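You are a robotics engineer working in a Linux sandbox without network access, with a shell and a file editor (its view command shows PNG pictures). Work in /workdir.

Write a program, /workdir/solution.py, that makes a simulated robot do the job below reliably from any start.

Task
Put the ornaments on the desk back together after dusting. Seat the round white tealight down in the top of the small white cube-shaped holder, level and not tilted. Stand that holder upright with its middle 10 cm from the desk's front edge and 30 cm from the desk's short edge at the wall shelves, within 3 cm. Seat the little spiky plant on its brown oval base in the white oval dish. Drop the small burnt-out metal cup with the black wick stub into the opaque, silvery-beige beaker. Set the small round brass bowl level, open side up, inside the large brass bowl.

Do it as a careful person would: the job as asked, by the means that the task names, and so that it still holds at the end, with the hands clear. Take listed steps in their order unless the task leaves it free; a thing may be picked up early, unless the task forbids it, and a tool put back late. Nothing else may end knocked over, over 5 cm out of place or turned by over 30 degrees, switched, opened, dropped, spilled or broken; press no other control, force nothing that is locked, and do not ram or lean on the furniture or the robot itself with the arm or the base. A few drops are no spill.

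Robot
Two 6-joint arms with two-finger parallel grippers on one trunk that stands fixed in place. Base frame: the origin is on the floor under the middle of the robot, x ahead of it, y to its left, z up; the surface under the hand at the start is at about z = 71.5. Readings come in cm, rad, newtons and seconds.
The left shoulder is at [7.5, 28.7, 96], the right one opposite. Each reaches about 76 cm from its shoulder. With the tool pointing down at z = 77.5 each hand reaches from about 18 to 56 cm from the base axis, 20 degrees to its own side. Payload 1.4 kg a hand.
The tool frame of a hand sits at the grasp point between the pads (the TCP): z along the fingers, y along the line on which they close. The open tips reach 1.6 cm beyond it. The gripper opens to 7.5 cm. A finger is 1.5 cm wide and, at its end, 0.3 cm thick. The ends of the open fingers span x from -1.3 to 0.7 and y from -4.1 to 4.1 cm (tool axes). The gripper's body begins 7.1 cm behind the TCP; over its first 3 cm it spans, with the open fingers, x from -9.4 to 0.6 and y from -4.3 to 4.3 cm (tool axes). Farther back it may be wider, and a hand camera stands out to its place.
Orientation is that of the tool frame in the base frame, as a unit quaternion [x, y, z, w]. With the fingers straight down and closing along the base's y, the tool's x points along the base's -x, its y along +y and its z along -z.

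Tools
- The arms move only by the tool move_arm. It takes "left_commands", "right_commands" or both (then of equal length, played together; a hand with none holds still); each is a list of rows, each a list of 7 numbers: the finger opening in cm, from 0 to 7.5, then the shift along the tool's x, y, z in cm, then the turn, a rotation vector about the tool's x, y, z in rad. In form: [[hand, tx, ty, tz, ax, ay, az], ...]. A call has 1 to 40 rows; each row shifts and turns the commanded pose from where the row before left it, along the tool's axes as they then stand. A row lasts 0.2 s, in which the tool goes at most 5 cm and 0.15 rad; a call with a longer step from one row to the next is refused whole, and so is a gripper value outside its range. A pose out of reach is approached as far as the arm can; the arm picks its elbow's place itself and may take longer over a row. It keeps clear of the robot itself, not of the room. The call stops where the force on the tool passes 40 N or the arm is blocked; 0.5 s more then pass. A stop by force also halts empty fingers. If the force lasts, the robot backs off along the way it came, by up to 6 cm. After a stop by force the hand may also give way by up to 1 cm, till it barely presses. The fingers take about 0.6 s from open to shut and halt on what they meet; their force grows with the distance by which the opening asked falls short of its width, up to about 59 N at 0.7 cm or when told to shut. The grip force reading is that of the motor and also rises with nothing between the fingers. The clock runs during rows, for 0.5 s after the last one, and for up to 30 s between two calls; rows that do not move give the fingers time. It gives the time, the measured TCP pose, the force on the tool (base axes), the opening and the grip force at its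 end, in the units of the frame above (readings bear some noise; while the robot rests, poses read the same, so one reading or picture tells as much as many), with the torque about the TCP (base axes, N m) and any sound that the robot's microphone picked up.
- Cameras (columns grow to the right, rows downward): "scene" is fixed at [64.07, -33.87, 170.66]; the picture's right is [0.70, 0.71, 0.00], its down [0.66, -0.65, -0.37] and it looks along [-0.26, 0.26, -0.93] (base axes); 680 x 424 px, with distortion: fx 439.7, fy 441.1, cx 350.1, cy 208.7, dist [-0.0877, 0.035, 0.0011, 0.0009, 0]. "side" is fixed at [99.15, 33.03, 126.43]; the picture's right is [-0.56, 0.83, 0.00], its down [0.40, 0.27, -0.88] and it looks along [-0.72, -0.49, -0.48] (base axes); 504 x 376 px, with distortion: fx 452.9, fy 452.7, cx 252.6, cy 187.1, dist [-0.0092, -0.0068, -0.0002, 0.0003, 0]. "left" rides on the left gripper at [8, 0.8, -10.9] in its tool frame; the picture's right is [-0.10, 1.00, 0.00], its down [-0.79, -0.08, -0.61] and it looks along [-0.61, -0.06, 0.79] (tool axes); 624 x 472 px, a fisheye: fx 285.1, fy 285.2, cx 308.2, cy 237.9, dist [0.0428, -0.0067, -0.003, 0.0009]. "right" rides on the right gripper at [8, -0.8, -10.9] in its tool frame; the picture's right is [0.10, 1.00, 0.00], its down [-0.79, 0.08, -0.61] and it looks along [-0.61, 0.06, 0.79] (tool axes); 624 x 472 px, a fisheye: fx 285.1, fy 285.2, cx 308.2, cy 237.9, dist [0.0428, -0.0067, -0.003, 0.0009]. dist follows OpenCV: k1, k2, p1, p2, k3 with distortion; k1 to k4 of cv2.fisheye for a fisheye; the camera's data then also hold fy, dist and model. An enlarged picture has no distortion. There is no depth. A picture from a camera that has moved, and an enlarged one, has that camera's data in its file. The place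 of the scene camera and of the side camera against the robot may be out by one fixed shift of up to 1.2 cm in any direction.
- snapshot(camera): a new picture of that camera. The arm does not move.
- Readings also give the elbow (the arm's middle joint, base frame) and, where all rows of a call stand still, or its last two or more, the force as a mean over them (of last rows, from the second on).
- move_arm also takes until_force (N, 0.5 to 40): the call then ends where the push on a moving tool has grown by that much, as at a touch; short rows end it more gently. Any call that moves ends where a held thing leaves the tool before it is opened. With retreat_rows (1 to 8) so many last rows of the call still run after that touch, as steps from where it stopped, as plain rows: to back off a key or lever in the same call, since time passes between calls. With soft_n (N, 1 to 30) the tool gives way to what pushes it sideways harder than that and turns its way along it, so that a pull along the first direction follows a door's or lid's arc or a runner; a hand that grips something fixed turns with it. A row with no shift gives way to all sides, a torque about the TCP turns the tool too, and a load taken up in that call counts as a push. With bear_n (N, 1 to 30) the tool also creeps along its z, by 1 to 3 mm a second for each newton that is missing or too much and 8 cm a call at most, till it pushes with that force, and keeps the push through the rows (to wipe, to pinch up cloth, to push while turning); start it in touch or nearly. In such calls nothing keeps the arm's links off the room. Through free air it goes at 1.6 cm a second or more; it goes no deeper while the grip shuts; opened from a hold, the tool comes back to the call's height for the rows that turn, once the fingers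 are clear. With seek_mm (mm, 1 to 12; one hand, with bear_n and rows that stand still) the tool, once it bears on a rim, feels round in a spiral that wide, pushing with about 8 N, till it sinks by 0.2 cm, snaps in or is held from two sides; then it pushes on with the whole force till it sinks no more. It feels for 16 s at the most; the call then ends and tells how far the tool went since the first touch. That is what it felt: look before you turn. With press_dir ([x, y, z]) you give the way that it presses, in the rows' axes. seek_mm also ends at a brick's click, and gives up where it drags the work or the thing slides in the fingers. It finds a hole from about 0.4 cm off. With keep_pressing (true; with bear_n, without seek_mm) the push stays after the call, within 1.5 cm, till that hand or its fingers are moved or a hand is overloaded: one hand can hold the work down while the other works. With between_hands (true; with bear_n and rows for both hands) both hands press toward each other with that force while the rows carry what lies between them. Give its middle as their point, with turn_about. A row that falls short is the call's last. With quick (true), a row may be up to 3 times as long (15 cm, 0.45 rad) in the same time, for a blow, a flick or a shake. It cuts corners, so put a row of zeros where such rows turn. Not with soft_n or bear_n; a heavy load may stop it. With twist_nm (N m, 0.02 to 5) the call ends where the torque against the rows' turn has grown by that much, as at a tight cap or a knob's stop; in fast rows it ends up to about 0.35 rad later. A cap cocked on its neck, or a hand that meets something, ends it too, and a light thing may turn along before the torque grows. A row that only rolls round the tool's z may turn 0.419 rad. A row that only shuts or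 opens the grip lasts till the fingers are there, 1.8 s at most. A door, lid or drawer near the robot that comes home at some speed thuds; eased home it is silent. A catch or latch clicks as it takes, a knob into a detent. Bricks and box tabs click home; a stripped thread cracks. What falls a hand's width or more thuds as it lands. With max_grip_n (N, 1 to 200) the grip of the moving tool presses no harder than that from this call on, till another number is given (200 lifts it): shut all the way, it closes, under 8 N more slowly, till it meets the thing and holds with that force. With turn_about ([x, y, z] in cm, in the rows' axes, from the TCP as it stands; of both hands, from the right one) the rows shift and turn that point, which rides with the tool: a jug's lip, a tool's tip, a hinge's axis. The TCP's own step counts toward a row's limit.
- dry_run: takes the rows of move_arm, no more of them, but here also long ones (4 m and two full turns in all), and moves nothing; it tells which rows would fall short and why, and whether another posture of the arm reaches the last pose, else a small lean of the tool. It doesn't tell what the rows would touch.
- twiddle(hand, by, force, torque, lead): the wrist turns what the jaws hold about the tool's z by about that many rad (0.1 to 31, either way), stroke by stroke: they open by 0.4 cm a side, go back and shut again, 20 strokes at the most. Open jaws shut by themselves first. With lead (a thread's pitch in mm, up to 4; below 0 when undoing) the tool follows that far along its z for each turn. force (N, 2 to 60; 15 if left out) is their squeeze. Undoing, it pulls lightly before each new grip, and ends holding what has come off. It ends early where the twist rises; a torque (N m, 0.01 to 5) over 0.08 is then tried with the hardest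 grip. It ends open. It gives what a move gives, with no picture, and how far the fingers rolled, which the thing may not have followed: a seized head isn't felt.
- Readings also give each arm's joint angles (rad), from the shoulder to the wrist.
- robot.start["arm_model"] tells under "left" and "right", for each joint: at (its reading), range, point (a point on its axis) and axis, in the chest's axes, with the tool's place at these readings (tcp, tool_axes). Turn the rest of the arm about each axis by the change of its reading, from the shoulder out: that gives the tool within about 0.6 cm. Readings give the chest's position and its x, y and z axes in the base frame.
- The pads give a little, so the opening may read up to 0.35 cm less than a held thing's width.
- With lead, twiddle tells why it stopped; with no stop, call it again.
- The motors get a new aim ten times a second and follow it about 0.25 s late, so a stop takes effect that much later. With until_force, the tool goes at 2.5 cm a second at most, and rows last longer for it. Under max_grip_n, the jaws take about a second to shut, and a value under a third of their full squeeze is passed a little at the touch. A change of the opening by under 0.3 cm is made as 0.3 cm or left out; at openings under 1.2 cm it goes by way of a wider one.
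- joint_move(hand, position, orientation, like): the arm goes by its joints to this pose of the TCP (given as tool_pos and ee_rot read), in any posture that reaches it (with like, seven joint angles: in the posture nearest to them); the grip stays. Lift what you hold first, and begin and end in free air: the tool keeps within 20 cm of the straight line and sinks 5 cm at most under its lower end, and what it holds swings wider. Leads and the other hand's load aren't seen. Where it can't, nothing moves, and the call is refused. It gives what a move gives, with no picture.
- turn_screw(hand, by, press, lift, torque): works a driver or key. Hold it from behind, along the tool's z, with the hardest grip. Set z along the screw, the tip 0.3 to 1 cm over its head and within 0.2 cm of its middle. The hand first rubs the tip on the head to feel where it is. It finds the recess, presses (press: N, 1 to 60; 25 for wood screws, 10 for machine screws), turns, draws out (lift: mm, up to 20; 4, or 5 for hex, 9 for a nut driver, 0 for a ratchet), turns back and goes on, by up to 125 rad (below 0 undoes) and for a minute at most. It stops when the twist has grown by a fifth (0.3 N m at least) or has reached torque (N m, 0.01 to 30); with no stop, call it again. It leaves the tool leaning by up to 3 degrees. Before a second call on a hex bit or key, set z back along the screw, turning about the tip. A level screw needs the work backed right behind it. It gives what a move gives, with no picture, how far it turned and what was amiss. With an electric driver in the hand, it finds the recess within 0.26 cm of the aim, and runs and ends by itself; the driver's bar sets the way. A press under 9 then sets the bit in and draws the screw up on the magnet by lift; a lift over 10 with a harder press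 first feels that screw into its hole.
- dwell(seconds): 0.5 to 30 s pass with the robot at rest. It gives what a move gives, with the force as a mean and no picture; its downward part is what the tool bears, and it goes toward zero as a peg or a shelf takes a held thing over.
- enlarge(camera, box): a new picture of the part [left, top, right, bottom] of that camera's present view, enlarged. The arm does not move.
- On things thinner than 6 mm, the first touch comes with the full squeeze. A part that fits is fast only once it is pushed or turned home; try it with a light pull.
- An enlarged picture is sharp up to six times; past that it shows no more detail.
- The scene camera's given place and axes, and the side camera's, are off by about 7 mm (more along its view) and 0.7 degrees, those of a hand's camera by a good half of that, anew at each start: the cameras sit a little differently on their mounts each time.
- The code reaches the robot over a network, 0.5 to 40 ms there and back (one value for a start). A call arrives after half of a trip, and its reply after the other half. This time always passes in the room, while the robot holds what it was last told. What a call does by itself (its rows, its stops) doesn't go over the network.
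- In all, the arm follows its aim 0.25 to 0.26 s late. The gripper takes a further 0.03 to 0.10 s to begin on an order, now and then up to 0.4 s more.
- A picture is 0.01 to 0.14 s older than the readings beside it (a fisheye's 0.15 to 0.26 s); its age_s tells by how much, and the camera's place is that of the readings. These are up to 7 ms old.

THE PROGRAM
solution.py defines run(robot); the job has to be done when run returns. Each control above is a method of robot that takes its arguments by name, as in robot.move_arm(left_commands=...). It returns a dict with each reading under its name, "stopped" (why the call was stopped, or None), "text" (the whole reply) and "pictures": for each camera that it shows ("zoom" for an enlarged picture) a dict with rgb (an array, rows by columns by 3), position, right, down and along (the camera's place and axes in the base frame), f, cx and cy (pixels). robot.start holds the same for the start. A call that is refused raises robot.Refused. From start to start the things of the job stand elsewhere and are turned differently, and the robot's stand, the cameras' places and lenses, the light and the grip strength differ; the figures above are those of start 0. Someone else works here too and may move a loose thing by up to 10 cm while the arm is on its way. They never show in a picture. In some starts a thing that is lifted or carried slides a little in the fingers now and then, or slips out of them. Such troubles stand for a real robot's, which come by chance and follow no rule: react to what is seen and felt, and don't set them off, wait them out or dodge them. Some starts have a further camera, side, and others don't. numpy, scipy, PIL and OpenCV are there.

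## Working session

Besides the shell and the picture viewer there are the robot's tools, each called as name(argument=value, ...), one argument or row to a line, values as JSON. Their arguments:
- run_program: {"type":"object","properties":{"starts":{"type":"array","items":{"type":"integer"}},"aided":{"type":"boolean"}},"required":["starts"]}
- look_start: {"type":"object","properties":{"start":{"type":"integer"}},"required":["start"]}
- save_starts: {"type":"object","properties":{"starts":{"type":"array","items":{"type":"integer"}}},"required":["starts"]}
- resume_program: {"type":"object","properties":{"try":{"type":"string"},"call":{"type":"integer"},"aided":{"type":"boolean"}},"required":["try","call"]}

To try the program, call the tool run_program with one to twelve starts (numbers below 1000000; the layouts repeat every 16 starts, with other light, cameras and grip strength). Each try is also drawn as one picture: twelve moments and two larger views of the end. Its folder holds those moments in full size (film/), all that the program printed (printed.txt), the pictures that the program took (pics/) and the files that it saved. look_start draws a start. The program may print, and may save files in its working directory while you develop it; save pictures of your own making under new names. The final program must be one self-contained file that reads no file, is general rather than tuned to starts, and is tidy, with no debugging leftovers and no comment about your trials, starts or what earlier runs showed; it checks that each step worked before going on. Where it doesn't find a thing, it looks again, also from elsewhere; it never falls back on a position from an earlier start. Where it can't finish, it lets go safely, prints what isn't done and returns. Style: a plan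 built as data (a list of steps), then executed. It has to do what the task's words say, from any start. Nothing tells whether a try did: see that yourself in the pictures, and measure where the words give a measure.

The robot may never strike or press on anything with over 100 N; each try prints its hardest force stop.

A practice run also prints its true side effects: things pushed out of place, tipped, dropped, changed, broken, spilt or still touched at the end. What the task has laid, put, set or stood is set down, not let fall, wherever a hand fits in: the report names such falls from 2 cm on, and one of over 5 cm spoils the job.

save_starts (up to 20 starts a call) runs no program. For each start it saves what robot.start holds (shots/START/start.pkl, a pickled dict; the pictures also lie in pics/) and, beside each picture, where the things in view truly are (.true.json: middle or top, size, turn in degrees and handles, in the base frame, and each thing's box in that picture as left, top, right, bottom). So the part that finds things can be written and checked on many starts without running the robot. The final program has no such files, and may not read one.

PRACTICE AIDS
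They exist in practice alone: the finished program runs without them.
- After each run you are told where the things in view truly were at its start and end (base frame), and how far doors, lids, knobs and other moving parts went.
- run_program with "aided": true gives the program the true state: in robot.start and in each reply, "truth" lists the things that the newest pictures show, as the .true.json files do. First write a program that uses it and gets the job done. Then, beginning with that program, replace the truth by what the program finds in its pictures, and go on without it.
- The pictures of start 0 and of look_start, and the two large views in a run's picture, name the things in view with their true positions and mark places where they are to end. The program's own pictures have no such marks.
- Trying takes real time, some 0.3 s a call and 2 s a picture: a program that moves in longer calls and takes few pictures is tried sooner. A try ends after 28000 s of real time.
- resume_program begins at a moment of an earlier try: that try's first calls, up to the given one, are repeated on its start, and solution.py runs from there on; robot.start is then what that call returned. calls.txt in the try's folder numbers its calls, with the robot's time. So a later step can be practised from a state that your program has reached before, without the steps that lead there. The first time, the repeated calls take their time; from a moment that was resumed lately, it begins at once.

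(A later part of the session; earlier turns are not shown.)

View /workdir/pics/a.png

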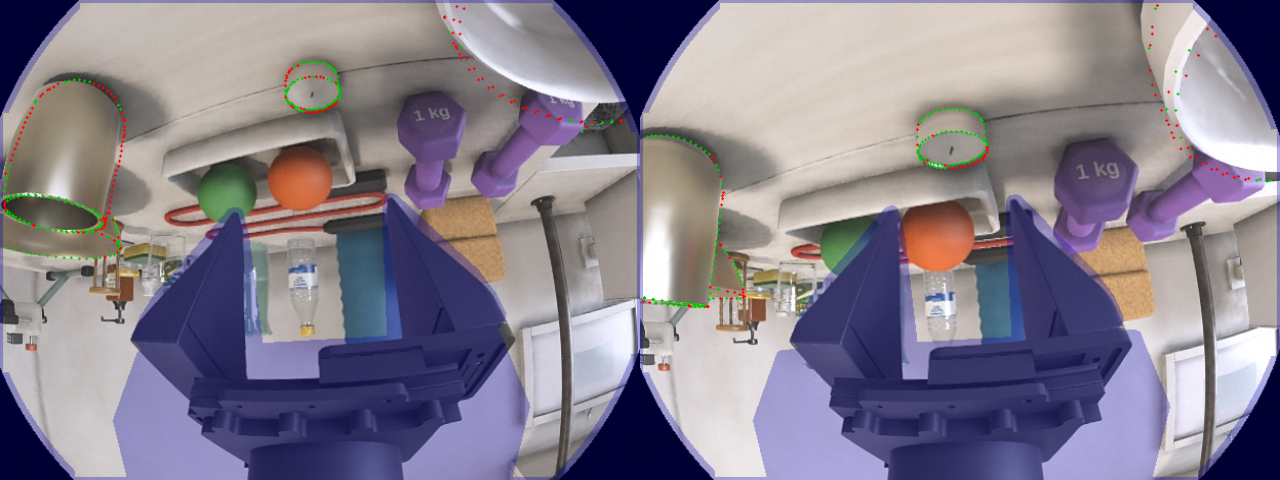

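```bash
cd /workdir && ls && ls dev && wc -l dev/p*.py dev/harness.py && cat build.py && cat dev/p1_geom.py
```

```text
build.py
dev
lg.sh
mont.py
pics
runs
shots
sm.py
solution.py
start0
tools_truth.py
an.py
an2.py
an3.py
ba.py
common.py
exp_base.py
harness.py
p1_geom.py
p2_vision.py
p3_survey.py
p4_arm.py
p5_map.py
p6_job.py
t1.py
t10.py
t11.py
t12.py
t13.py
t14.py
t15.py
t16.py
t17.py
t2.py
t3.py
t4.py
t5.py
t6.py
t7.py
t8.py
t9.py
v0.py
v1.py
views.pkl
  284 dev/p1_geom.py
  268 dev/p2_vision.py
  202 dev/p3_survey.py
  266 dev/p4_arm.py
  181 dev/p5_map.py
  381 dev/p6_job.py
   41 dev/harness.py
 1623 total
import glob,sys
src="\n\n".join(open(f).read().rstrip("\n")+"\n" for f in sorted(glob.glob('/workdir/dev/p[0-9]_*.py')))
if sys.argv[1:]==['final']:
    src="".join(l for l in src.splitlines(True) if "# DEV" not in l).rstrip("\n")+"\n"
else: src+=open('/workdir/dev/harness.py').read()
compile(src,'solution.py','exec'); open('/workdir/solution.py','w').write(src); print(len(src.splitlines()),'lines')
"""Put the ornaments on the desk back together.

The fixed camera maps the desk. A hand's camera is matched against that map before every close
move, which gives the hand's true pose and notices things that were moved. The job is the list
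PLAN; each step is checked by sight and repeated if it does not hold.

Lengths are in cm, angles in rad, poses are 4 x 4 matrices in the frame of the map.
"""
from collections import Counter
from dataclasses import dataclass, field, replace
from functools import cached_property
from itertools import product

import cv2
import numpy as np
from scipy.spatial.transform import Rotation

DESK_Z = 71.5
UP = np.array([0.0, 0.0, 1.0])
DEG = np.pi / 180
WIDE_OPEN = 7.5


class Trouble(Exception):
    """What was seen or felt does not agree with what the step expects."""


class Moved(Trouble):
    """A thing was found again somewhere else, so the move has to be planned anew."""


# ---------------------------------------------------------------- geometry

def turn(vector):
    return Rotation.from_rotvec(vector).as_matrix()


def turn_vector(matrix):
    return Rotation.from_matrix(matrix).as_rotvec()


def pose(position=(0, 0, 0), rotation=np.eye(3)):
    position, rotation = np.asarray(position, float), np.asarray(rotation, float)
    out = np.zeros(np.broadcast_shapes(position.shape[:-1], rotation.shape[:-2]) + (4, 4))
    out[..., :3, :3], out[..., :3, 3], out[..., 3, 3] = rotation, position, 1
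    return out


def standing(x, y, z, yaw=0.0):
    return pose([x, y, z], turn(yaw * UP))


def turns(angles):
    return pose(rotation=turn(np.outer(angles, UP)))


def inverse(placed):
    back = np.swapaxes(placed[..., :3, :3], -1, -2)
    return pose(-(back @ placed[..., :3, 3:])[..., 0], back)


def carry(placed, points):
    """Points given in a pose's own frame, seen from outside."""
    points = np.asarray(points, float)
    if placed.ndim == 2:
        return points @ placed[:3, :3].T + placed[:3, 3]
    return points @ np.swapaxes(placed[..., :3, :3], -1, -2) + placed[..., None, :3, 3]


def shifted(placed, shift):
    out = placed.copy()
    out[..., :3, 3] += shift
    return out


def nudged(placed, change, pivot):
    """A pose shifted by change[:3] and turned by change[3:] about a point."""
    return pose(pivot + change[:3], turn(change[3:])) @ pose(-pivot) @ placed


def yaw_of(placed):
    return np.arctan2(placed[1, 0], placed[0, 0])


def upright(placed):
    return standing(*placed[:2, 3], DESK_Z, yaw_of(placed))


def tilt_of(placed):
    return np.arccos(np.clip(placed[2, 2], -1, 1))


def length(vectors):
    return np.linalg.norm(vectors, axis=-1)


def unit(vectors):
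    return vectors / (length(vectors)[..., None] + 1e-12)


def wrap(angle):
    return (angle + np.pi) % (2 * np.pi) - np.pi


# ---------------------------------------------------------------- the things

@dataclass
class Shape:
    """An upright body made of level rings (half length, half width, height), foot first."""
    wall: list
    rims: list = field(default_factory=list)      # rings that show as lines from above
    hollow: list = field(default_factory=list)    # inner rings, floor first
    marks: list = field(default_factory=list)     # rings that show inside the hollow
    power: float = 2                              # 2 is round or oval, more is squarer
    symmetry: float = 0                           # turn after which it looks the same; 0: any
    tuft: "Shape" = None
    offset: float = 0                             # of the rings' middle along x
    brown: bool = False                           # told from its own shadow by hue
    rough: float = 0                              # how far the real outline strays from the rings

    @property
    def height(self):
        return self.wall[-1][2]

    @property
    def floor(self):
        return self.hollow[0][2]

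    @property
    def radius(self):
        return max(ring[0] for ring in self.wall) * 2 ** (0.5 - 1 / self.power)

    def ring(self, a, b, z, count=48):
        angle = (np.arange(count) + 0.5) * 2 * np.pi / count
        c, s = np.cos(angle), np.sin(angle)
        k = (abs(c) ** self.power + abs(s) ** self.power) ** (-1 / self.power)
        return np.c_[self.offset + a * c * k, b * s * k, np.full(count, z)]

    def beyond(self, rings, points):
        """Level distance of points outside a stack of rings; negative inside."""
        a, b, z = np.transpose(rings)
        x, y = abs(points[..., 0] - self.offset), abs(points[..., 1])
        a, b = np.interp(points[..., 2], z, a), np.interp(points[..., 2], z, b)
        size = ((x / a) ** self.power + (y / b) ** self.power) ** (1 / self.power) + 1e-9
        slope = np.hypot((x / a / size) ** (self.power - 1) / a, (y / b / size) ** (self.power - 1) / b)
        return np.maximum((size - 1) / (slope + 1e-9), -b)

    def distance(self, points):
        """Rough distance of points from the material; negative within it."""
        side, above = self.beyond(self.wall, points), points[..., 2] - self.height
        if self.hollow:
            side = np.maximum(side, np.minimum(-self.beyond(self.hollow, points), points[..., 2] - self.floor))
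        above = np.maximum(above, self.wall[0][2] - points[..., 2])
        gap = np.where((side > 0) & (above > 0), np.hypot(side, above), np.maximum(side, above))
        return np.minimum(gap, self.tuft.distance(points)) if self.tuft else gap

    @cached_property
    def skin(self):
        """Points of the wall in rows by height, with their outward normals."""
        a, b, z = np.transpose(self.wall)
        levels = np.linspace(z[0], z[-1], max(4, int(2.5 * (z[-1] - z[0]))))
        grid = np.array([self.ring(np.interp(h, z, a), np.interp(h, z, b), h) for h in levels])
        around = np.roll(grid, -1, 1) - np.roll(grid, 1, 1)
        return grid, unit(np.cross(around, np.gradient(grid, axis=0)))

    @cached_property
    def points(self):
        """A few points of the outside, enough to keep it clear of other things."""
        rings = [self.ring(*ring, 16) for ring in self.wall]
        return np.vstack(rings + [self.tuft.points] if self.tuft else rings)

    def outline(self, eye):
        """Points on the lines seen from eye, and the lines' directions there."""
        grid, normals = self.skin
        facing = (normals * unit(eye - grid)).sum(-1)
        points, tangents = [], []
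        for after, step in ((np.roll(facing, -1, 1), np.roll(grid, -1, 1) - grid),
                            (np.r_[facing[1:], facing[-1:]], np.r_[grid[1:], grid[-1:]] - grid)):
            flips = facing * after < 0
            share = facing[flips] / (facing[flips] - after[flips])
            points.append(grid[flips] + share[:, None] * step[flips])
            tangents.append(unit(np.cross(normals[flips], eye - points[-1])))
        for ring in [self.wall[0]] + self.rims + self.marks:
            line = self.ring(*ring)
            shown = facing[0] > 0.1 if ring is self.wall[0] else np.ones(len(line), bool)
            if ring in self.marks:
                exits = line + (eye - line) * (self.height - ring[2]) / max(eye[2] - ring[2], 1e-3)
                shown = self.beyond(self.hollow, exits) < -0.12
            points.append(line[shown])
            tangents.append(unit(np.roll(line, -1, 0) - np.roll(line, 1, 0))[shown])
        return np.vstack(points), np.vstack(tangents)

    def hides(self, points, eye):
        """Which points lie behind the body."""
        ways = unit(eye - points)
        nearest = ((UP * self.height / 2 - points) * ways).sum(1)
        span = np.hypot(self.radius, self.height) * np.linspace(-1, 1, 48)
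        path = points[:, None] + np.maximum(nearest[:, None] + span, 0.15)[..., None] * ways[:, None]
        low = path[..., 2] < self.height
        inside = (self.beyond(self.wall, path) < 0.1) & (path[..., 2] > 0)
        if not self.hollow:
            return (inside & low).any(1)
        return ((inside[:, 1:] != inside[:, :-1]) & low[:, 1:]).any(1)


class DeskShape:
    """The desk's front edge (along -y) and its short edge (along x), from their corner."""
    THICKNESS = 2.5
    brown, rough, symmetry = False, 0, 2 * np.pi

    def outline(self, eye):
        points, tangents = [], []
        for along, reach, face_shows in ((np.array([0, -1.0, 0]), 100, eye[0] < 0),
                                         (np.array([1.0, 0, 0]), 38, eye[1] > 0)):
            points.append(np.arange(1.0, reach)[:, None] * along - UP * self.THICKNESS * face_shows)
            tangents.append(np.tile(along, (reach - 1, 1)))
        return np.vstack(points), np.vstack(tangents)


class FingersShape:
    """The edges of the wide open fingers that their own camera sees, in the tool frame."""
    SLICES = np.array([(-3.0, -3.65, 1.54), (-2.0, -3.09, 1.12), (-1.0, -2.44, 0.72),
                       (0.0, -1.83, 0.55), (0.8, -1.15, 0.4), (1.6, -0.45, 0.26)])
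    brown, rough = False, 0

    def outline(self, eye):
        z = np.arange(-2.9, 1.55, 0.2)
        low, thick = (np.interp(z, self.SLICES[:, 0], column) for column in self.SLICES.T[1:])
        pad, share = np.full(len(z), WIDE_OPEN / 2), np.linspace(0.2, 0.8, 4)[:, None]
        corner = np.array([0.7, WIDE_OPEN / 2, 1.6])
        edges = [np.c_[np.full(len(z), 0.7), pad + thick, z], np.c_[low, pad, z],
                 corner + share * [-1.15, 0, 0], corner + share * [0, 0.3, 0]]
        edges += [edge * [1, -1, 1] for edge in edges]
        return np.vstack(edges), np.vstack([unit(np.gradient(edge, axis=0)) for edge in edges])


SHAPES = {
    "tealight": Shape(wall=[(1.88, 1.88, 0), (1.9, 1.9, 1.5)], rims=[(1.89, 1.89, 1.5)],
                      hollow=[(1.84, 1.84, 1.27), (1.85, 1.85, 1.5)], marks=[(1.84, 1.84, 1.27)]),
    "burnt-out cup": Shape(wall=[(1.84, 1.84, 0), (1.86, 1.86, 1.5)], rims=[(1.85, 1.85, 1.5)],
                           hollow=[(1.8, 1.8, 0.05), (1.82, 1.82, 1.5)], marks=[(0.57, 0.57, 0.15)]),
    "holder": Shape(wall=[(2.3, 2.3, 0), (2.63, 2.63, 6.0)], rims=[(2.58, 2.58, 5.83), (2.25, 2.25, 5.9)],
                    hollow=[(2.1, 2.1, 3.8), (2.24, 2.24, 6.0)], marks=[(2.1, 2.1, 3.95)],
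                    power=18, symmetry=np.pi / 2),
    "plant": Shape(wall=[(3.3, 1.65, 0), (4.8, 2.6, 1.5), (5.1, 2.7, 3.0), (5.3, 2.9, 4.5), (4.6, 2.4, 5.6),
                         (2.0, 0.9, 6.5), (0.3, 0.2, 6.9)], symmetry=np.pi, offset=-0.1, brown=True, rough=0.25,
                   tuft=Shape(wall=[(0.7, 0.7, 6.0), (1.2, 1.2, 8.5), (2.8, 2.8, 11.5)], offset=3.0)),
    "dish": Shape(wall=[(6.2, 3.3, 0), (8.45, 4.85, 2.0), (9.75, 5.38, 4.0), (9.8, 5.35, 5.45)],
                  rims=[(9.8, 5.35, 5.45), (9.5, 5.12, 5.5)], symmetry=np.pi, rough=0.12,
                  hollow=[(5.0, 2.75, 0.6), (7.9, 4.2, 2.2), (9.2, 4.95, 4.0), (9.5, 5.1, 5.5)]),
    "beaker": Shape(wall=[(3.2, 3.2, 0), (4.05, 4.05, 1.5), (4.18, 4.18, 4.0), (4.14, 4.14, 7.0), (3.95, 3.95, 9.5)],
                    rims=[(3.95, 3.95, 9.5), (3.7, 3.7, 9.5)], hollow=[(3.4, 3.4, 0.8), (3.7, 3.7, 9.5)], rough=0.1),
    "small bowl": Shape(wall=[(2.9, 2.9, 0), (5.3, 5.3, 1.3), (6.45, 6.45, 2.7), (7.15, 7.15, 4), (7.6, 7.6, 5.35)],
                        rims=[(7.6, 7.6, 5.35)], rough=0.12,
                        hollow=[(2.7, 2.7, 0.3), (5.1, 5.1, 1.5), (6.25, 6.25, 2.8), (7.35, 7.35, 5.35)]),
    "large bowl": Shape(wall=[(4.2, 4.2, 0), (7.45, 7.45, 1.8), (9.2, 9.2, 3.8), (10.15, 10.15, 5.7),
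                              (10.65, 10.65, 7.5)], rims=[(10.65, 10.65, 7.5)], rough=0.15,
                        hollow=[(3.8, 3.8, 0.4), (7.3, 7.3, 2.1), (9, 9, 3.9), (9.9, 9.9, 5.7), (10.35, 10.35, 7.5)]),
    "desk": DeskShape(),
    "fingers": FingersShape(),
}

# One finger as slices (z, least x, greatest x, thickness) in the tool frame, tip first.
FINGER = np.array([(1.6, -0.8, 0.7, 0.3), (0.0, -2.4, 0.7, 0.55), (-1.5, -3.8, 0.7, 0.95),
                   (-3.0, -5.6, 0.7, 1.55), (-4.4, -9.4, 0.7, 2.3), (-6.0, -9.4, 0.7, 2.3)])


def finger_points(gap, side):
    z = np.linspace(FINGER[0, 0], FINGER[-1, 0], 9)
    low, high, thick = (np.interp(-z, -FINGER[:, 0], column) for column in FINGER.T[1:])
    return np.array([(low[i] + share * (high[i] - low[i]), side * (gap / 2 + outer * thick[i]), z[i])
                     for i, share, outer in product(range(len(z)), (0, 0.5, 1), (0, 1))])


BODY_POINTS = np.array(list(product(np.linspace(-9.4, 0.6, 5), np.linspace(-4.3, 4.3, 5), (-6.6, -9.0))))
REAR_POINTS = np.array(list(product((7.3, 9.0, 10.7), (-2.2, 0, 2.2), (-10.3, -13.0)))
                       + list(product((1.5, 4.5), (-1, 1), (-11.7,)))
                       + list(product((-8.0, -4.3, -0.6), (-3.5, 3.5), (-14.0, -19.0))))


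def hand_points(gap):
    return np.vstack([finger_points(gap, -1), finger_points(gap, 1), BODY_POINTS, REAR_POINTS])
```

```bash
cd /workdir && cat dev/p2_vision.py dev/p3_survey.py
```

```text
# ---------------------------------------------------------------- pictures

def look_up(image, pixels):
    """Interpolated values of an image at any array of pixel places; zero outside."""
    flat = np.asarray(pixels, np.float32).reshape(-1, 2)
    padded = np.vstack([flat, np.zeros((1024 - len(flat) % 1024, 2), np.float32)]).reshape(-1, 1024, 2)
    values = cv2.remap(image, padded, None, cv2.INTER_LINEAR)
    return values.reshape((-1,) + image.shape[2:])[:len(flat)].reshape(pixels.shape[:-1] + image.shape[2:])


def blur(image, sigma):
    return cv2.GaussianBlur(image, (0, 0), sigma)


class Edges:
    """The gradients of an image, and how strong one must be to stand out of the grain."""

    def __init__(self, rgb, least_grain=1.0):
        smooth = blur(rgb.astype(np.float32), 0.9)
        self.dx, self.dy = cv2.Sobel(smooth, -1, 1, 0) / 8, cv2.Sobel(smooth, -1, 0, 1) / 8
        self.power = (self.dx ** 2 + self.dy ** 2).mean(-1)
        lit = (smooth.max(-1) < 245) & (smooth.min(-1) > 60)
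        self.grain = np.clip(2.5 * np.sqrt(np.percentile(self.power[lit], 30)), least_grain, 3.0) if lit.any() else 3.0
        self.blurred = {}

    @cached_property
    def directions(self):
        """Edge directions as doubled angles, nearly of length one whatever the contrast."""
        doubled = np.dstack([(self.dx ** 2 - self.dy ** 2).mean(-1), 2 * (self.dx * self.dy).mean(-1)])
        return doubled / (cv2.dilate(self.power, np.ones((3, 3))) + self.grain ** 2)[..., None]

    def widened(self, sigma):
        if sigma not in self.blurred:
            self.blurred[sigma] = blur(self.directions, sigma) * sigma
        return self.blurred[sigma]

    def across(self, pixels, normals, reach):
        """Offsets along the normals at which edges run the right way, and their weights."""
        steps = np.arange(-reach - 1, reach + 1.5)
        places = pixels[:, None] + steps[:, None] * normals[:, None]
        dx, dy = look_up(self.dx, places), look_up(self.dy, places)
        nx, ny = normals[:, 0, None, None], normals[:, 1, None, None]
        right = np.sqrt(((dx * nx + dy * ny) ** 2).mean(-1))
        wrong = np.sqrt(((dy * nx - dx * ny) ** 2).mean(-1))[:, 1:-1]
        before, here, after = right[:, :-2], right[:, 1:-1], right[:, 2:]
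        peak = (here > before) & (here >= after)
        offsets = steps[1:-1] + peak * 0.5 * (before - after) / np.minimum(before - 2 * here + after, -1e-6)
        strength = np.maximum(here - 1.5 * wrong, 0) ** 2
        return offsets, peak * strength / (strength + self.grain ** 2)


def doubled_angle(normals):
    return np.c_[normals[:, 0] ** 2 - normals[:, 1] ** 2, 2 * normals[:, 0] * normals[:, 1]]


class Picture:
    """One picture with its lens. Points are given in the camera's own frame."""

    def __init__(self, data):
        self.rgb = data["rgb"]
        axes = np.array([data["right"], data["down"], data["along"]], float).T
        self.stated_pose = pose(data["position"], Rotation.from_matrix(axes).as_matrix())
        self.focal = np.array([data["f"], data.get("fy", data["f"])])
        self.middle = np.array([data["cx"], data["cy"]])
        self.distortion = data.get("dist")
        self.fisheye = data.get("model") == "fisheye"
        self.gain = np.ones(3, np.float32)
        self.free = np.zeros(self.rgb.shape[:2], np.uint8)
        self.free[3:-3, 3:-3] = 1
        if self.fisheye:
            dark = cv2.morphologyEx((self.rgb.max(-1) < 12).astype(np.uint8), cv2.MORPH_OPEN, np.ones((7, 7)))
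            self.free[cv2.dilate(dark, np.ones((11, 11))) > 0] = 0

    @cached_property
    def edges(self):
        return Edges(self.rgb)

    @cached_property
    def hue_edges(self):
        light = np.log(blur(self.rgb.astype(np.float32), 0.6) + 15)
        return Edges(128 + 130 * (light[..., :2] - light[..., 2:]), least_grain=2.5)

    def project(self, points):
        if self.fisheye:
            off = length(points[..., :2]) + 1e-9
            angle = np.minimum(np.arctan2(off, points[..., 2]), 1.6)
            flat = points[..., :2] * (angle * np.polyval([*self.distortion[::-1], 1], angle ** 2) / off)[..., None]
        else:
            flat = np.clip(points[..., :2] / np.maximum(points[..., 2:], 1e-3), -4, 4)
            if self.distortion is not None:
                k1, k2, p1, p2, k3 = self.distortion
                x, y = flat[..., 0], flat[..., 1]
                r = x * x + y * y
                flat = np.stack([x * k + 2 * p1 * x * y + p2 * (r + 2 * x * x),
                                 y * k + 2 * p2 * x * y + p1 * (r + 2 * y * y)], -1)
        return flat * self.focal + self.middle

    def shows(self, pixels):
        return look_up(self.free, pixels) > 0

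    def match_exposure(self, whole):
        """Give an enlarged picture the brightness of the whole picture that it is a part of."""
        rows, columns = np.mgrid[4:self.rgb.shape[0] - 4:6, 4:self.rgb.shape[1] - 4:6]
        pixels = np.c_[columns.ravel(), rows.ravel()]
        there = whole.project(np.c_[(pixels - self.middle) / self.focal, np.ones(len(pixels))])
        own, other = look_up(self.rgb, pixels) + 1.0, look_up(whole.rgb, there) + 1.0
        fair = whole.shows(there) & (np.maximum(own, other).max(1) < 250) & (other.min(1) > 40)
        if fair.sum() > 50:
            self.gain = np.median(other[fair] / own[fair], 0).astype(np.float32)

    def cover(self, points):
        """Leave out the part of the picture that a body with these points takes up."""
        pixels = self.project(points[points[:, 2] > 0.5])
        hull = cv2.convexHull(pixels.round().astype(np.int32))
        cv2.fillConvexPoly(self.free, hull, 0)
        cv2.polylines(self.free, [hull], True, 0, max(2, int(0.03 * self.focal[0])))


@dataclass
class Line:
    """The visible outline of one thing in one picture, in the thing's frame."""
    name: str
    picture: Picture
    points: np.ndarray
    tangents: np.ndarray
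    weights: np.ndarray

    @property
    def edges(self):
        return self.picture.hue_edges if SHAPES[self.name].brown else self.picture.edges


class View:
    """Pictures from one camera pose, and the matching of outlines against them."""

    def __init__(self, pictures, camera):
        self.pictures, self.camera = pictures, camera

    def add(self, enlarged):
        enlarged.match_exposure(self.pictures[0])
        self.pictures.append(enlarged)

    def pixels(self, picture, points):
        return picture.project(carry(inverse(self.camera), points))

    def colours(self, points):
        """Colours at points of the room, from the last picture that shows each; NaN if none."""
        out = np.full(points.shape, np.nan, np.float32)
        for picture in self.pictures:
            pixels = self.pixels(picture, points)
            shown = picture.shows(pixels)
            out[shown] = look_up(picture.rgb, pixels[shown]) * picture.gain
        return out

    def unhidden(self, points, places, own=None):
        free = np.ones(len(points), bool)
        for name, placed in places.items():
            if name not in (own, "desk"):
                back = inverse(placed)
                free &= ~SHAPES[name].hides(carry(back, points), carry(back, self.camera[:3, 3]))
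        return free

    def lines(self, name, places):
        """A thing's outline, each part in the last picture that shows it."""
        placed = places[name]
        points, tangents = SHAPES[name].outline(carry(inverse(placed), self.camera[:3, 3]))
        left = self.unhidden(carry(placed, points), places, name)
        found = []
        for picture in reversed(self.pictures):
            pixels = self.pixels(picture, carry(placed, points))
            take = left & picture.shows(pixels)
            if take.any():
                crowd = (length(pixels[take, None] - pixels[take]) < 2.5).sum(1)
                found.append(Line(name, picture, points[take], tangents[take], 1 / crowd))
            left &= ~take
        return found

    def trace(self, line, placed):
        """A line's points in the room, their pixels and normals, and pixels per cm of shift."""
        points = carry(placed, line.points)
        pixels = self.pixels(line.picture, points)
        slope = np.stack([(self.pixels(line.picture, points + step) - pixels) / 0.01
                          for step in 0.01 * np.eye(3)], -1)
        along = unit((slope @ (line.tangents @ placed[:3, :3].T)[..., None])[..., 0])
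        return points, pixels, np.c_[-along[:, 1], along[:, 0]], slope

    def support(self, name, places):
        """The share of a thing's visible outline that has edges under it, and the visible share."""
        total = backed = shown = 0.0
        for line in self.lines(name, places):
            _, pixels, normals, slope = self.trace(line, places[name])
            allowed = max(2.2, SHAPES[name].rough * np.median(length(normals[:, None] @ slope)))
            offsets, weights = line.edges.across(pixels, normals, round(allowed))
            backed += line.weights @ (weights * np.exp(-(offsets / allowed) ** 4)).max(1)
            total += line.weights.sum()
            shown += len(line.points)
        whole = len(SHAPES[name].outline(carry(inverse(places[name]), self.camera[:3, 3]))[0])
        return backed / max(total, 1e-9), shown / whole

    def search(self, lines, places, spread, pivot, effort=1.0):
        """The joint shift and turn of these lines that best brings them onto edges."""
        random = np.random.default_rng(0)
        traced = [(line, *self.trace(line, places[line.name])) for line in lines]
        best = np.zeros((1, 6))
        for count, scale, sigma, keep in ((3000, 1.0, 4.0, 30), (1500, 0.35, 2.8, 12), (600, 0.12, 1.6, 1)):
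            count = int(count * effort)
            tries = best[random.integers(len(best), size=count)] + scale * random.normal(size=(count, 6))
            tries[:len(best)] = best
            changes, score = tries * spread, np.zeros(count)
            for line, points, pixels, normals, slope in traced:
                motion = np.concatenate([slope, np.cross((points - pivot)[:, None], slope)], -1)
                moved = pixels + (changes @ motion.reshape(-1, 6).T).reshape(count, -1, 2)
                wanted = doubled_angle(normals) * line.weights[:, None]
                score += look_up(line.edges.widened(sigma), moved).reshape(count, -1) @ wanted.ravel()
            best = tries[np.argsort(0.1 * (tries ** 2).sum(1) - score)[:keep]]
        return best[0] * spread

    def fit(self, places, spreads, camera_spread=None, pivot=None, hinge=None, reaches=(7, 5, 4, 3, 3, 2)):
        """Adjust the things named in spreads (about hinge or their feet) and the camera (about pivot) to the edges.

        A spread holds the expected error of three shifts and three turns; 0 keeps one fixed.
        """
        lines = [line for name in spreads for line in self.lines(name, places)]
        slots = {name: slice(6 * i + 6, 6 * i + 12) for i, name in enumerate(spreads)}
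        pivot = self.camera[:3, 3].copy() if pivot is None else pivot
        prior = np.concatenate([np.zeros(6) if camera_spread is None else camera_spread, *spreads.values()])
        stiffness, total = 1 / np.maximum(prior, 1e-6) ** 2, np.zeros(len(prior))
        for reach in reaches if lines else ():
            rows, found = [], []
            hinges = {name: places[name][:3, 3] if hinge is None else hinge for name in spreads}
            for line in lines:
                points, pixels, normals, slope = self.trace(line, places[line.name])
                push = (normals[:, None] @ slope)[:, 0]
                row = np.zeros((len(points), len(prior)))
                row[:, :6] = -np.c_[push, np.cross(points - pivot, push)]
                row[:, slots[line.name]] = np.c_[push, np.cross(points - hinges[line.name], push)]
                rows.append(row)
                found.append((*line.edges.across(pixels, normals, reach), line.weights))
            rows, change = np.vstack(rows), np.zeros(len(prior))
            offsets, strengths, weights = map(np.concatenate, zip(*found))
            for _ in range(5):
                pull = strengths * np.exp(-0.5 * ((offsets - (rows @ change)[:, None]) / (0.45 * reach)) ** 2)
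                mass = pull.sum(1) + 1e-9
                weighted = rows.T * (0.3 * weights * mass / (mass + 0.2))
                change = np.linalg.solve(weighted @ rows + np.diag(stiffness),
                                         weighted @ ((pull * offsets).sum(1) / mass) - stiffness * total)
            total += change
            self.camera = nudged(self.camera, change[:6], pivot)
            for name, slot in slots.items():
                places[name] = nudged(places[name], change[slot], hinges[name])

    def refined(self, name, places, freedom, effort=0.2, hinge=None):
        """A thing's pose fitted from where it is or from a search around there; also its support."""
        pivot, results = places[name][:3, 3] if hinge is None else hinge, []
        change = self.search(self.lines(name, places), places, freedom, pivot, effort)
        for start, handicap in ((places[name], 0.0), (nudged(places[name], change, pivot), 0.04)):
            trial = {**places, name: start}
            self.fit(trial, {name: freedom}, hinge=hinge, reaches=(5, 4, 3, 2))
            backed, shown = self.support(name, trial)
            results.append((backed - handicap, (trial[name], backed, shown)))
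        return max(results, key=lambda result: result[0])[1]


def spread_of(level=0.0, height=0.0, tilt=0.0, yaw=0.0):
    return np.array([level, level, height, tilt, tilt, yaw])


# ---------------------------------------------------------------- finding things

CONTAINERS = {"tealight": "holder", "plant": "dish", "burnt-out cup": "beaker", "small bowl": "large bowl"}
SEARCH_ORDER = ["large bowl", "small bowl", "dish", "beaker", "holder", "plant", "burnt-out cup", "tealight"]
WORK_AREA = (15.0, 75.0, -65.0, 60.0)             # least and greatest x and y within the arms' reach

# Brightness and warmth (1 - blue / red) of a thing's top, relative to the desk's colour.
LOOKS = {"tealight": ((0.5, 1.4), (-0.2, 0.12)), "burnt-out cup": ((0.35, 1.5), (-0.25, 0.12)),
         "holder": ((0.4, 1.3), (-0.25, 0.12)), "dish": ((0.4, 1.4), (-0.25, 0.4)),
         "beaker": ((0.1, 0.9), (0.06, 0.5)), "plant": ((0.1, 0.7), (0.17, 0.8)),
         "small bowl": ((0.25, 1.1), (0.12, 0.55)), "large bowl": ((0.25, 1.1), (0.12, 0.55))}


def tints(colours):
    return colours.mean(-1), 1 - (colours[..., 2] + 0.01) / (colours[..., 0] + 0.01)


class Overhead:
    """A view redrawn as seen from straight above, where level rims keep their shape."""

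    def __init__(self, view, per_cm, area=WORK_AREA):
        self.eye, self.per_cm, self.origin = view.camera[:3, 3], per_cm, np.array(area[::2])
        x, y = np.meshgrid(np.arange(*area[:2], 1 / per_cm), np.arange(*area[2:], 1 / per_cm))
        rgb = view.colours(np.dstack([x, y, np.full(x.shape, DESK_Z)]))
        shown = cv2.erode(np.isfinite(rgb[..., 0]).astype(np.uint8), np.ones((9, 9)))
        self.rgb = np.nan_to_num(rgb)
        self.directions = blur(Edges(self.rgb).directions * shown[..., None], 1.2)

    def matches(self, image, points, wanted, height, yaws, count, apart):
        """The best places (x, y, yaw) for level points at which the image should be wanted(spin)."""
        scale = (self.eye[2] - DESK_Z) / (self.eye[2] - DESK_Z - height)
        half = int(length(points[:, :2]).max() * scale * self.per_cm) + 2
        scores = []
        for yaw in yaws:
            spin = turn(yaw * UP)[:2, :2]
            column, row = (half + points[:, :2] @ spin.T * scale * self.per_cm).round().astype(int).T
            stencil = np.zeros((2 * half + 1, 2 * half + 1, image.shape[2]), np.float32)
            np.add.at(stencil, (row, column), wanted(spin))
            scores.append(sum(cv2.filter2D(image[..., i], -1, stencil[..., i], borderType=cv2.BORDER_CONSTANT)
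                              for i in range(image.shape[2])))
        best, which = np.max(scores, 0), np.argmax(scores, 0)
        found = []
        for _ in range(count):
            row, column = np.unravel_index(best.argmax(), best.shape)
            seen_at = self.origin + np.array([column, row]) / self.per_cm
            found.append((*(self.eye[:2] + (seen_at - self.eye[:2]) / scale), yaws[which[row, column]]))
            cv2.circle(best, (int(column), int(row)), int(apart * self.per_cm), -1e9, -1)
        return found

    def drawings(self, points, tangents, weights, *search):
        """The best places for a line drawing."""
        return self.matches(self.directions, points,
                            lambda spin: -doubled_angle(tangents[:, :2] @ spin.T) * weights[:, None], *search)

    def patches(self, image, shape, ring, margin, *search):
        """The best places for a patch of high values with low ones around it."""
        a, b, z = ring
        inside = np.vstack([shape.ring(a * share, b * share, z) for share in (0.3, 0.6, 0.85)])
        around = np.vstack([shape.ring(a + margin * share, b + margin * share, z) for share in (0.5, 0.75, 1.0)])
        weights = np.repeat([1.0, -0.8], len(inside))[:, None]
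        return self.matches(image.astype(np.float32)[..., None], np.r_[inside, around], lambda spin: weights, z, *search)

    def guesses(self, name, desk):
        """Poses on the desk at which a thing may stand."""
        shape = SHAPES[name]
        brightness, warmth = tints(blur(self.rgb, 1) / desk)
        yaws = np.arange(0, shape.symmetry + 1e-6, 0.4 / shape.wall[-1][0] if shape.rims else 10 * DEG)
        if shape.brown:
            brown = blur(np.clip(warmth, 0, 0.35) * (brightness < 0.7), 2)
            found = self.patches(brown, shape, max(shape.wall), 2.2, yaws, 12, 3)
        else:
            rims = np.vstack([shape.ring(*ring, 96) for ring in shape.rims])
            found = self.drawings(rims, unit(np.roll(rims, -1, 0) - np.roll(rims, 1, 0)), np.ones(len(rims)),
                                  shape.rims[0][2], yaws, 20 if shape.radius < 6 else 6, 1.5)
        if name == "burnt-out cup":
            found += self.patches(1 - brightness, shape, shape.marks[0], 0.6, yaws, 6, 1.5)
        return [standing(x, y, DESK_Z, yaw) for x, y, yaw in found]


def median_colour(view, points):
    colours = view.colours(points)
    colours = colours[np.isfinite(colours[:, 0])]
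    return np.median(colours, 0) + 1 if len(colours) else np.full(3, np.nan)


def find_desk(view):
    """The pose of the corner where the front edge meets the short edge at the shelves."""
    front, side = np.arange(-60, 15, 0.5), np.arange(-12, 35, 0.5)
    points = np.r_[np.outer(front, [0, 1]), np.outer(side, [1, 0])]
    tangents = np.r_[np.tile([0, 1], (len(front), 1)), np.tile([1, 0], (len(side), 1))]
    weights = np.r_[np.where(front < 0, 1.0, -2.0), np.where(side > 0, 2.0, -1.0)]
    overhead = Overhead(view, 3, (0.0, 90.0, -70.0, 80.0))
    strip = np.outer(np.arange(-50.0, -1), [0, 1, 0])
    best, found = 0.45, None
    for x, y, yaw in overhead.drawings(points, tangents, weights, 0, np.arange(-12, 12.1, 1) * DEG, 12, 2.5):
        trial = {"desk": standing(x, y, DESK_Z, yaw)}
        view.fit(trial, {"desk": spread_of(1, yaw=2 * DEG)}, reaches=(4, 3, 2))
        top, floor = (view.colours(carry(trial["desk"], strip + [off, 0, 0])).mean(1) for off in (1.2, -1.2))
        backed, shown = view.support("desk", trial)
        corner_shown = np.isfinite(view.colours(carry(trial["desk"], [[12, 0, 0], [0, -8, 0]]))).all()
        score = backed * min(1, 1.3 * np.sum(top > 1.15 * floor) / max(np.isfinite(top).sum(), 20))
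        if corner_shown and shown > 0.3 and score > best:
            best, found = score, trial["desk"]
    return found


def desk_colour(view, places):
    grid = carry(places["desk"], list(product(np.arange(2.0, 30, 1.5), np.arange(-90.0, -2, 1.5), [0])))
    return median_colour(view, grid[view.unhidden(grid, places)])


def has_dark_middle(view, placed):
    shape = SHAPES["burnt-out cup"]
    middle, around = (median_colour(view, carry(placed, shape.ring(r, r, 0.2))).mean() for r in (0.3, 1.0))
    return middle < 0.65 * around


def looks_right(view, name, placed, desk):
    shape = SHAPES[name]
    a, b, z = shape.rims[-1] if shape.rims else max(shape.wall)
    top = np.vstack([shape.ring(a * share, b * share, z) for share in (0.5, 0.7, 0.85)])
    seen = tints(median_colour(view, carry(placed, top)) / desk)
    if not all(low <= value <= high for value, (low, high) in zip(seen, LOOKS[name])):
        return False
    return name not in ("tealight", "burnt-out cup") or has_dark_middle(view, placed) == (name == "burnt-out cup")


def with_tuft_turned_right(view, placed, desk):
    """The plant's pose with +x at the end that has the olive spikes."""
    tuft = SHAPES["plant"].tuft
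    points = np.vstack([tuft.ring(r, r, z, 12) for z in np.arange(7, 10.6, 0.5) for r in (0.3, 0.15 * z - 0.6)])

    def olive(trial):
        r, g, b = (np.nan_to_num(view.colours(carry(trial, points)), nan=0) / desk + 0.01).T
        return np.mean(np.clip((g - b - 1.6 * (r - g)) / (r + g + b), 0, 0.1))

    return max((placed, placed @ standing(0, 0, 0, np.pi)), key=olive)


def seated_in(name, placed):
    """The pose of something in the middle of a container's floor."""
    return placed @ pose(UP * SHAPES[name].floor)


def fits_in(name, other):
    hollow = other != "desk" and SHAPES[other].hollow
    return bool(hollow) and (np.max(SHAPES[name].wall, 0)[:2] < hollow[-1][:2]).all()


def stands_in(name, other, places):
    """Whether a thing fits into another one's hollow and has its foot over it."""
    if not fits_in(name, other):
        return False
    shape, foot = SHAPES[other], carry(inverse(places[other]), places[name][:3, 3])
    return shape.beyond(shape.hollow, np.r_[foot[:2], shape.height]) < -0.5


def container_of(name, places):
    around = [other for other in places if stands_in(name, other, places)]
    return min(around, key=lambda other: SHAPES[other].radius, default=None)


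def collides(name, places):
    """Whether a thing would stand in the wall of another one."""
    skin = carry(places[name], np.r_[SHAPES[name].points, [UP * SHAPES[name].height / 2]])
    return any(SHAPES[other].beyond(SHAPES[other].wall, carry(inverse(placed), skin)).min() < -1
               for other, placed in places.items()
               if other not in (name, "desk") and not stands_in(name, other, places)
               and not stands_in(other, name, places))


def likenesses(name):
    """Turns that leave a thing as it is."""
    shape = SHAPES[name]
    return turns([0.0] if shape.tuft else np.arange(0, 2 * np.pi - 0.01, shape.symmetry or 7.5 * DEG))


def freedom_of(name, level, height=0.0, tilt=0.0):
    return spread_of(level, height, tilt, level * 11 * DEG * bool(SHAPES[name].symmetry))


def find_thing(view, name, places, guesses):
    """The best of these guesses for a thing on the desk or in a container, and its support."""
    desk = desk_colour(view, places)
    best, found = 0.0, None
    for guess in guesses:
        trial = {**places, name: guess.copy()}
        x, y, _ = carry(inverse(places["desk"]), guess[:3, 3])
        if x < -1 or y > 1 or collides(name, trial):
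            continue
        container, freedom = container_of(name, trial), freedom_of(name, 0.7)
        if container:
            trial[name][2, 3] = seated_in(container, places[container])[2, 3]
            freedom = freedom_of(name, 0.7, 0.15, 2.5 * DEG)
        trial[name], backed, shown = view.refined(name, trial, freedom)
        score = backed * min(1, shown + (0.6 if container else 0.3))
        expected = container is not None and container == CONTAINERS.get(name)
        if score > best and not collides(name, trial) and (expected or looks_right(view, name, trial[name], desk)):
            best, found = score, trial[name]
    if found is not None and SHAPES[name].tuft:
        found = with_tuft_turned_right(view, found, desk)
    return found, best
```

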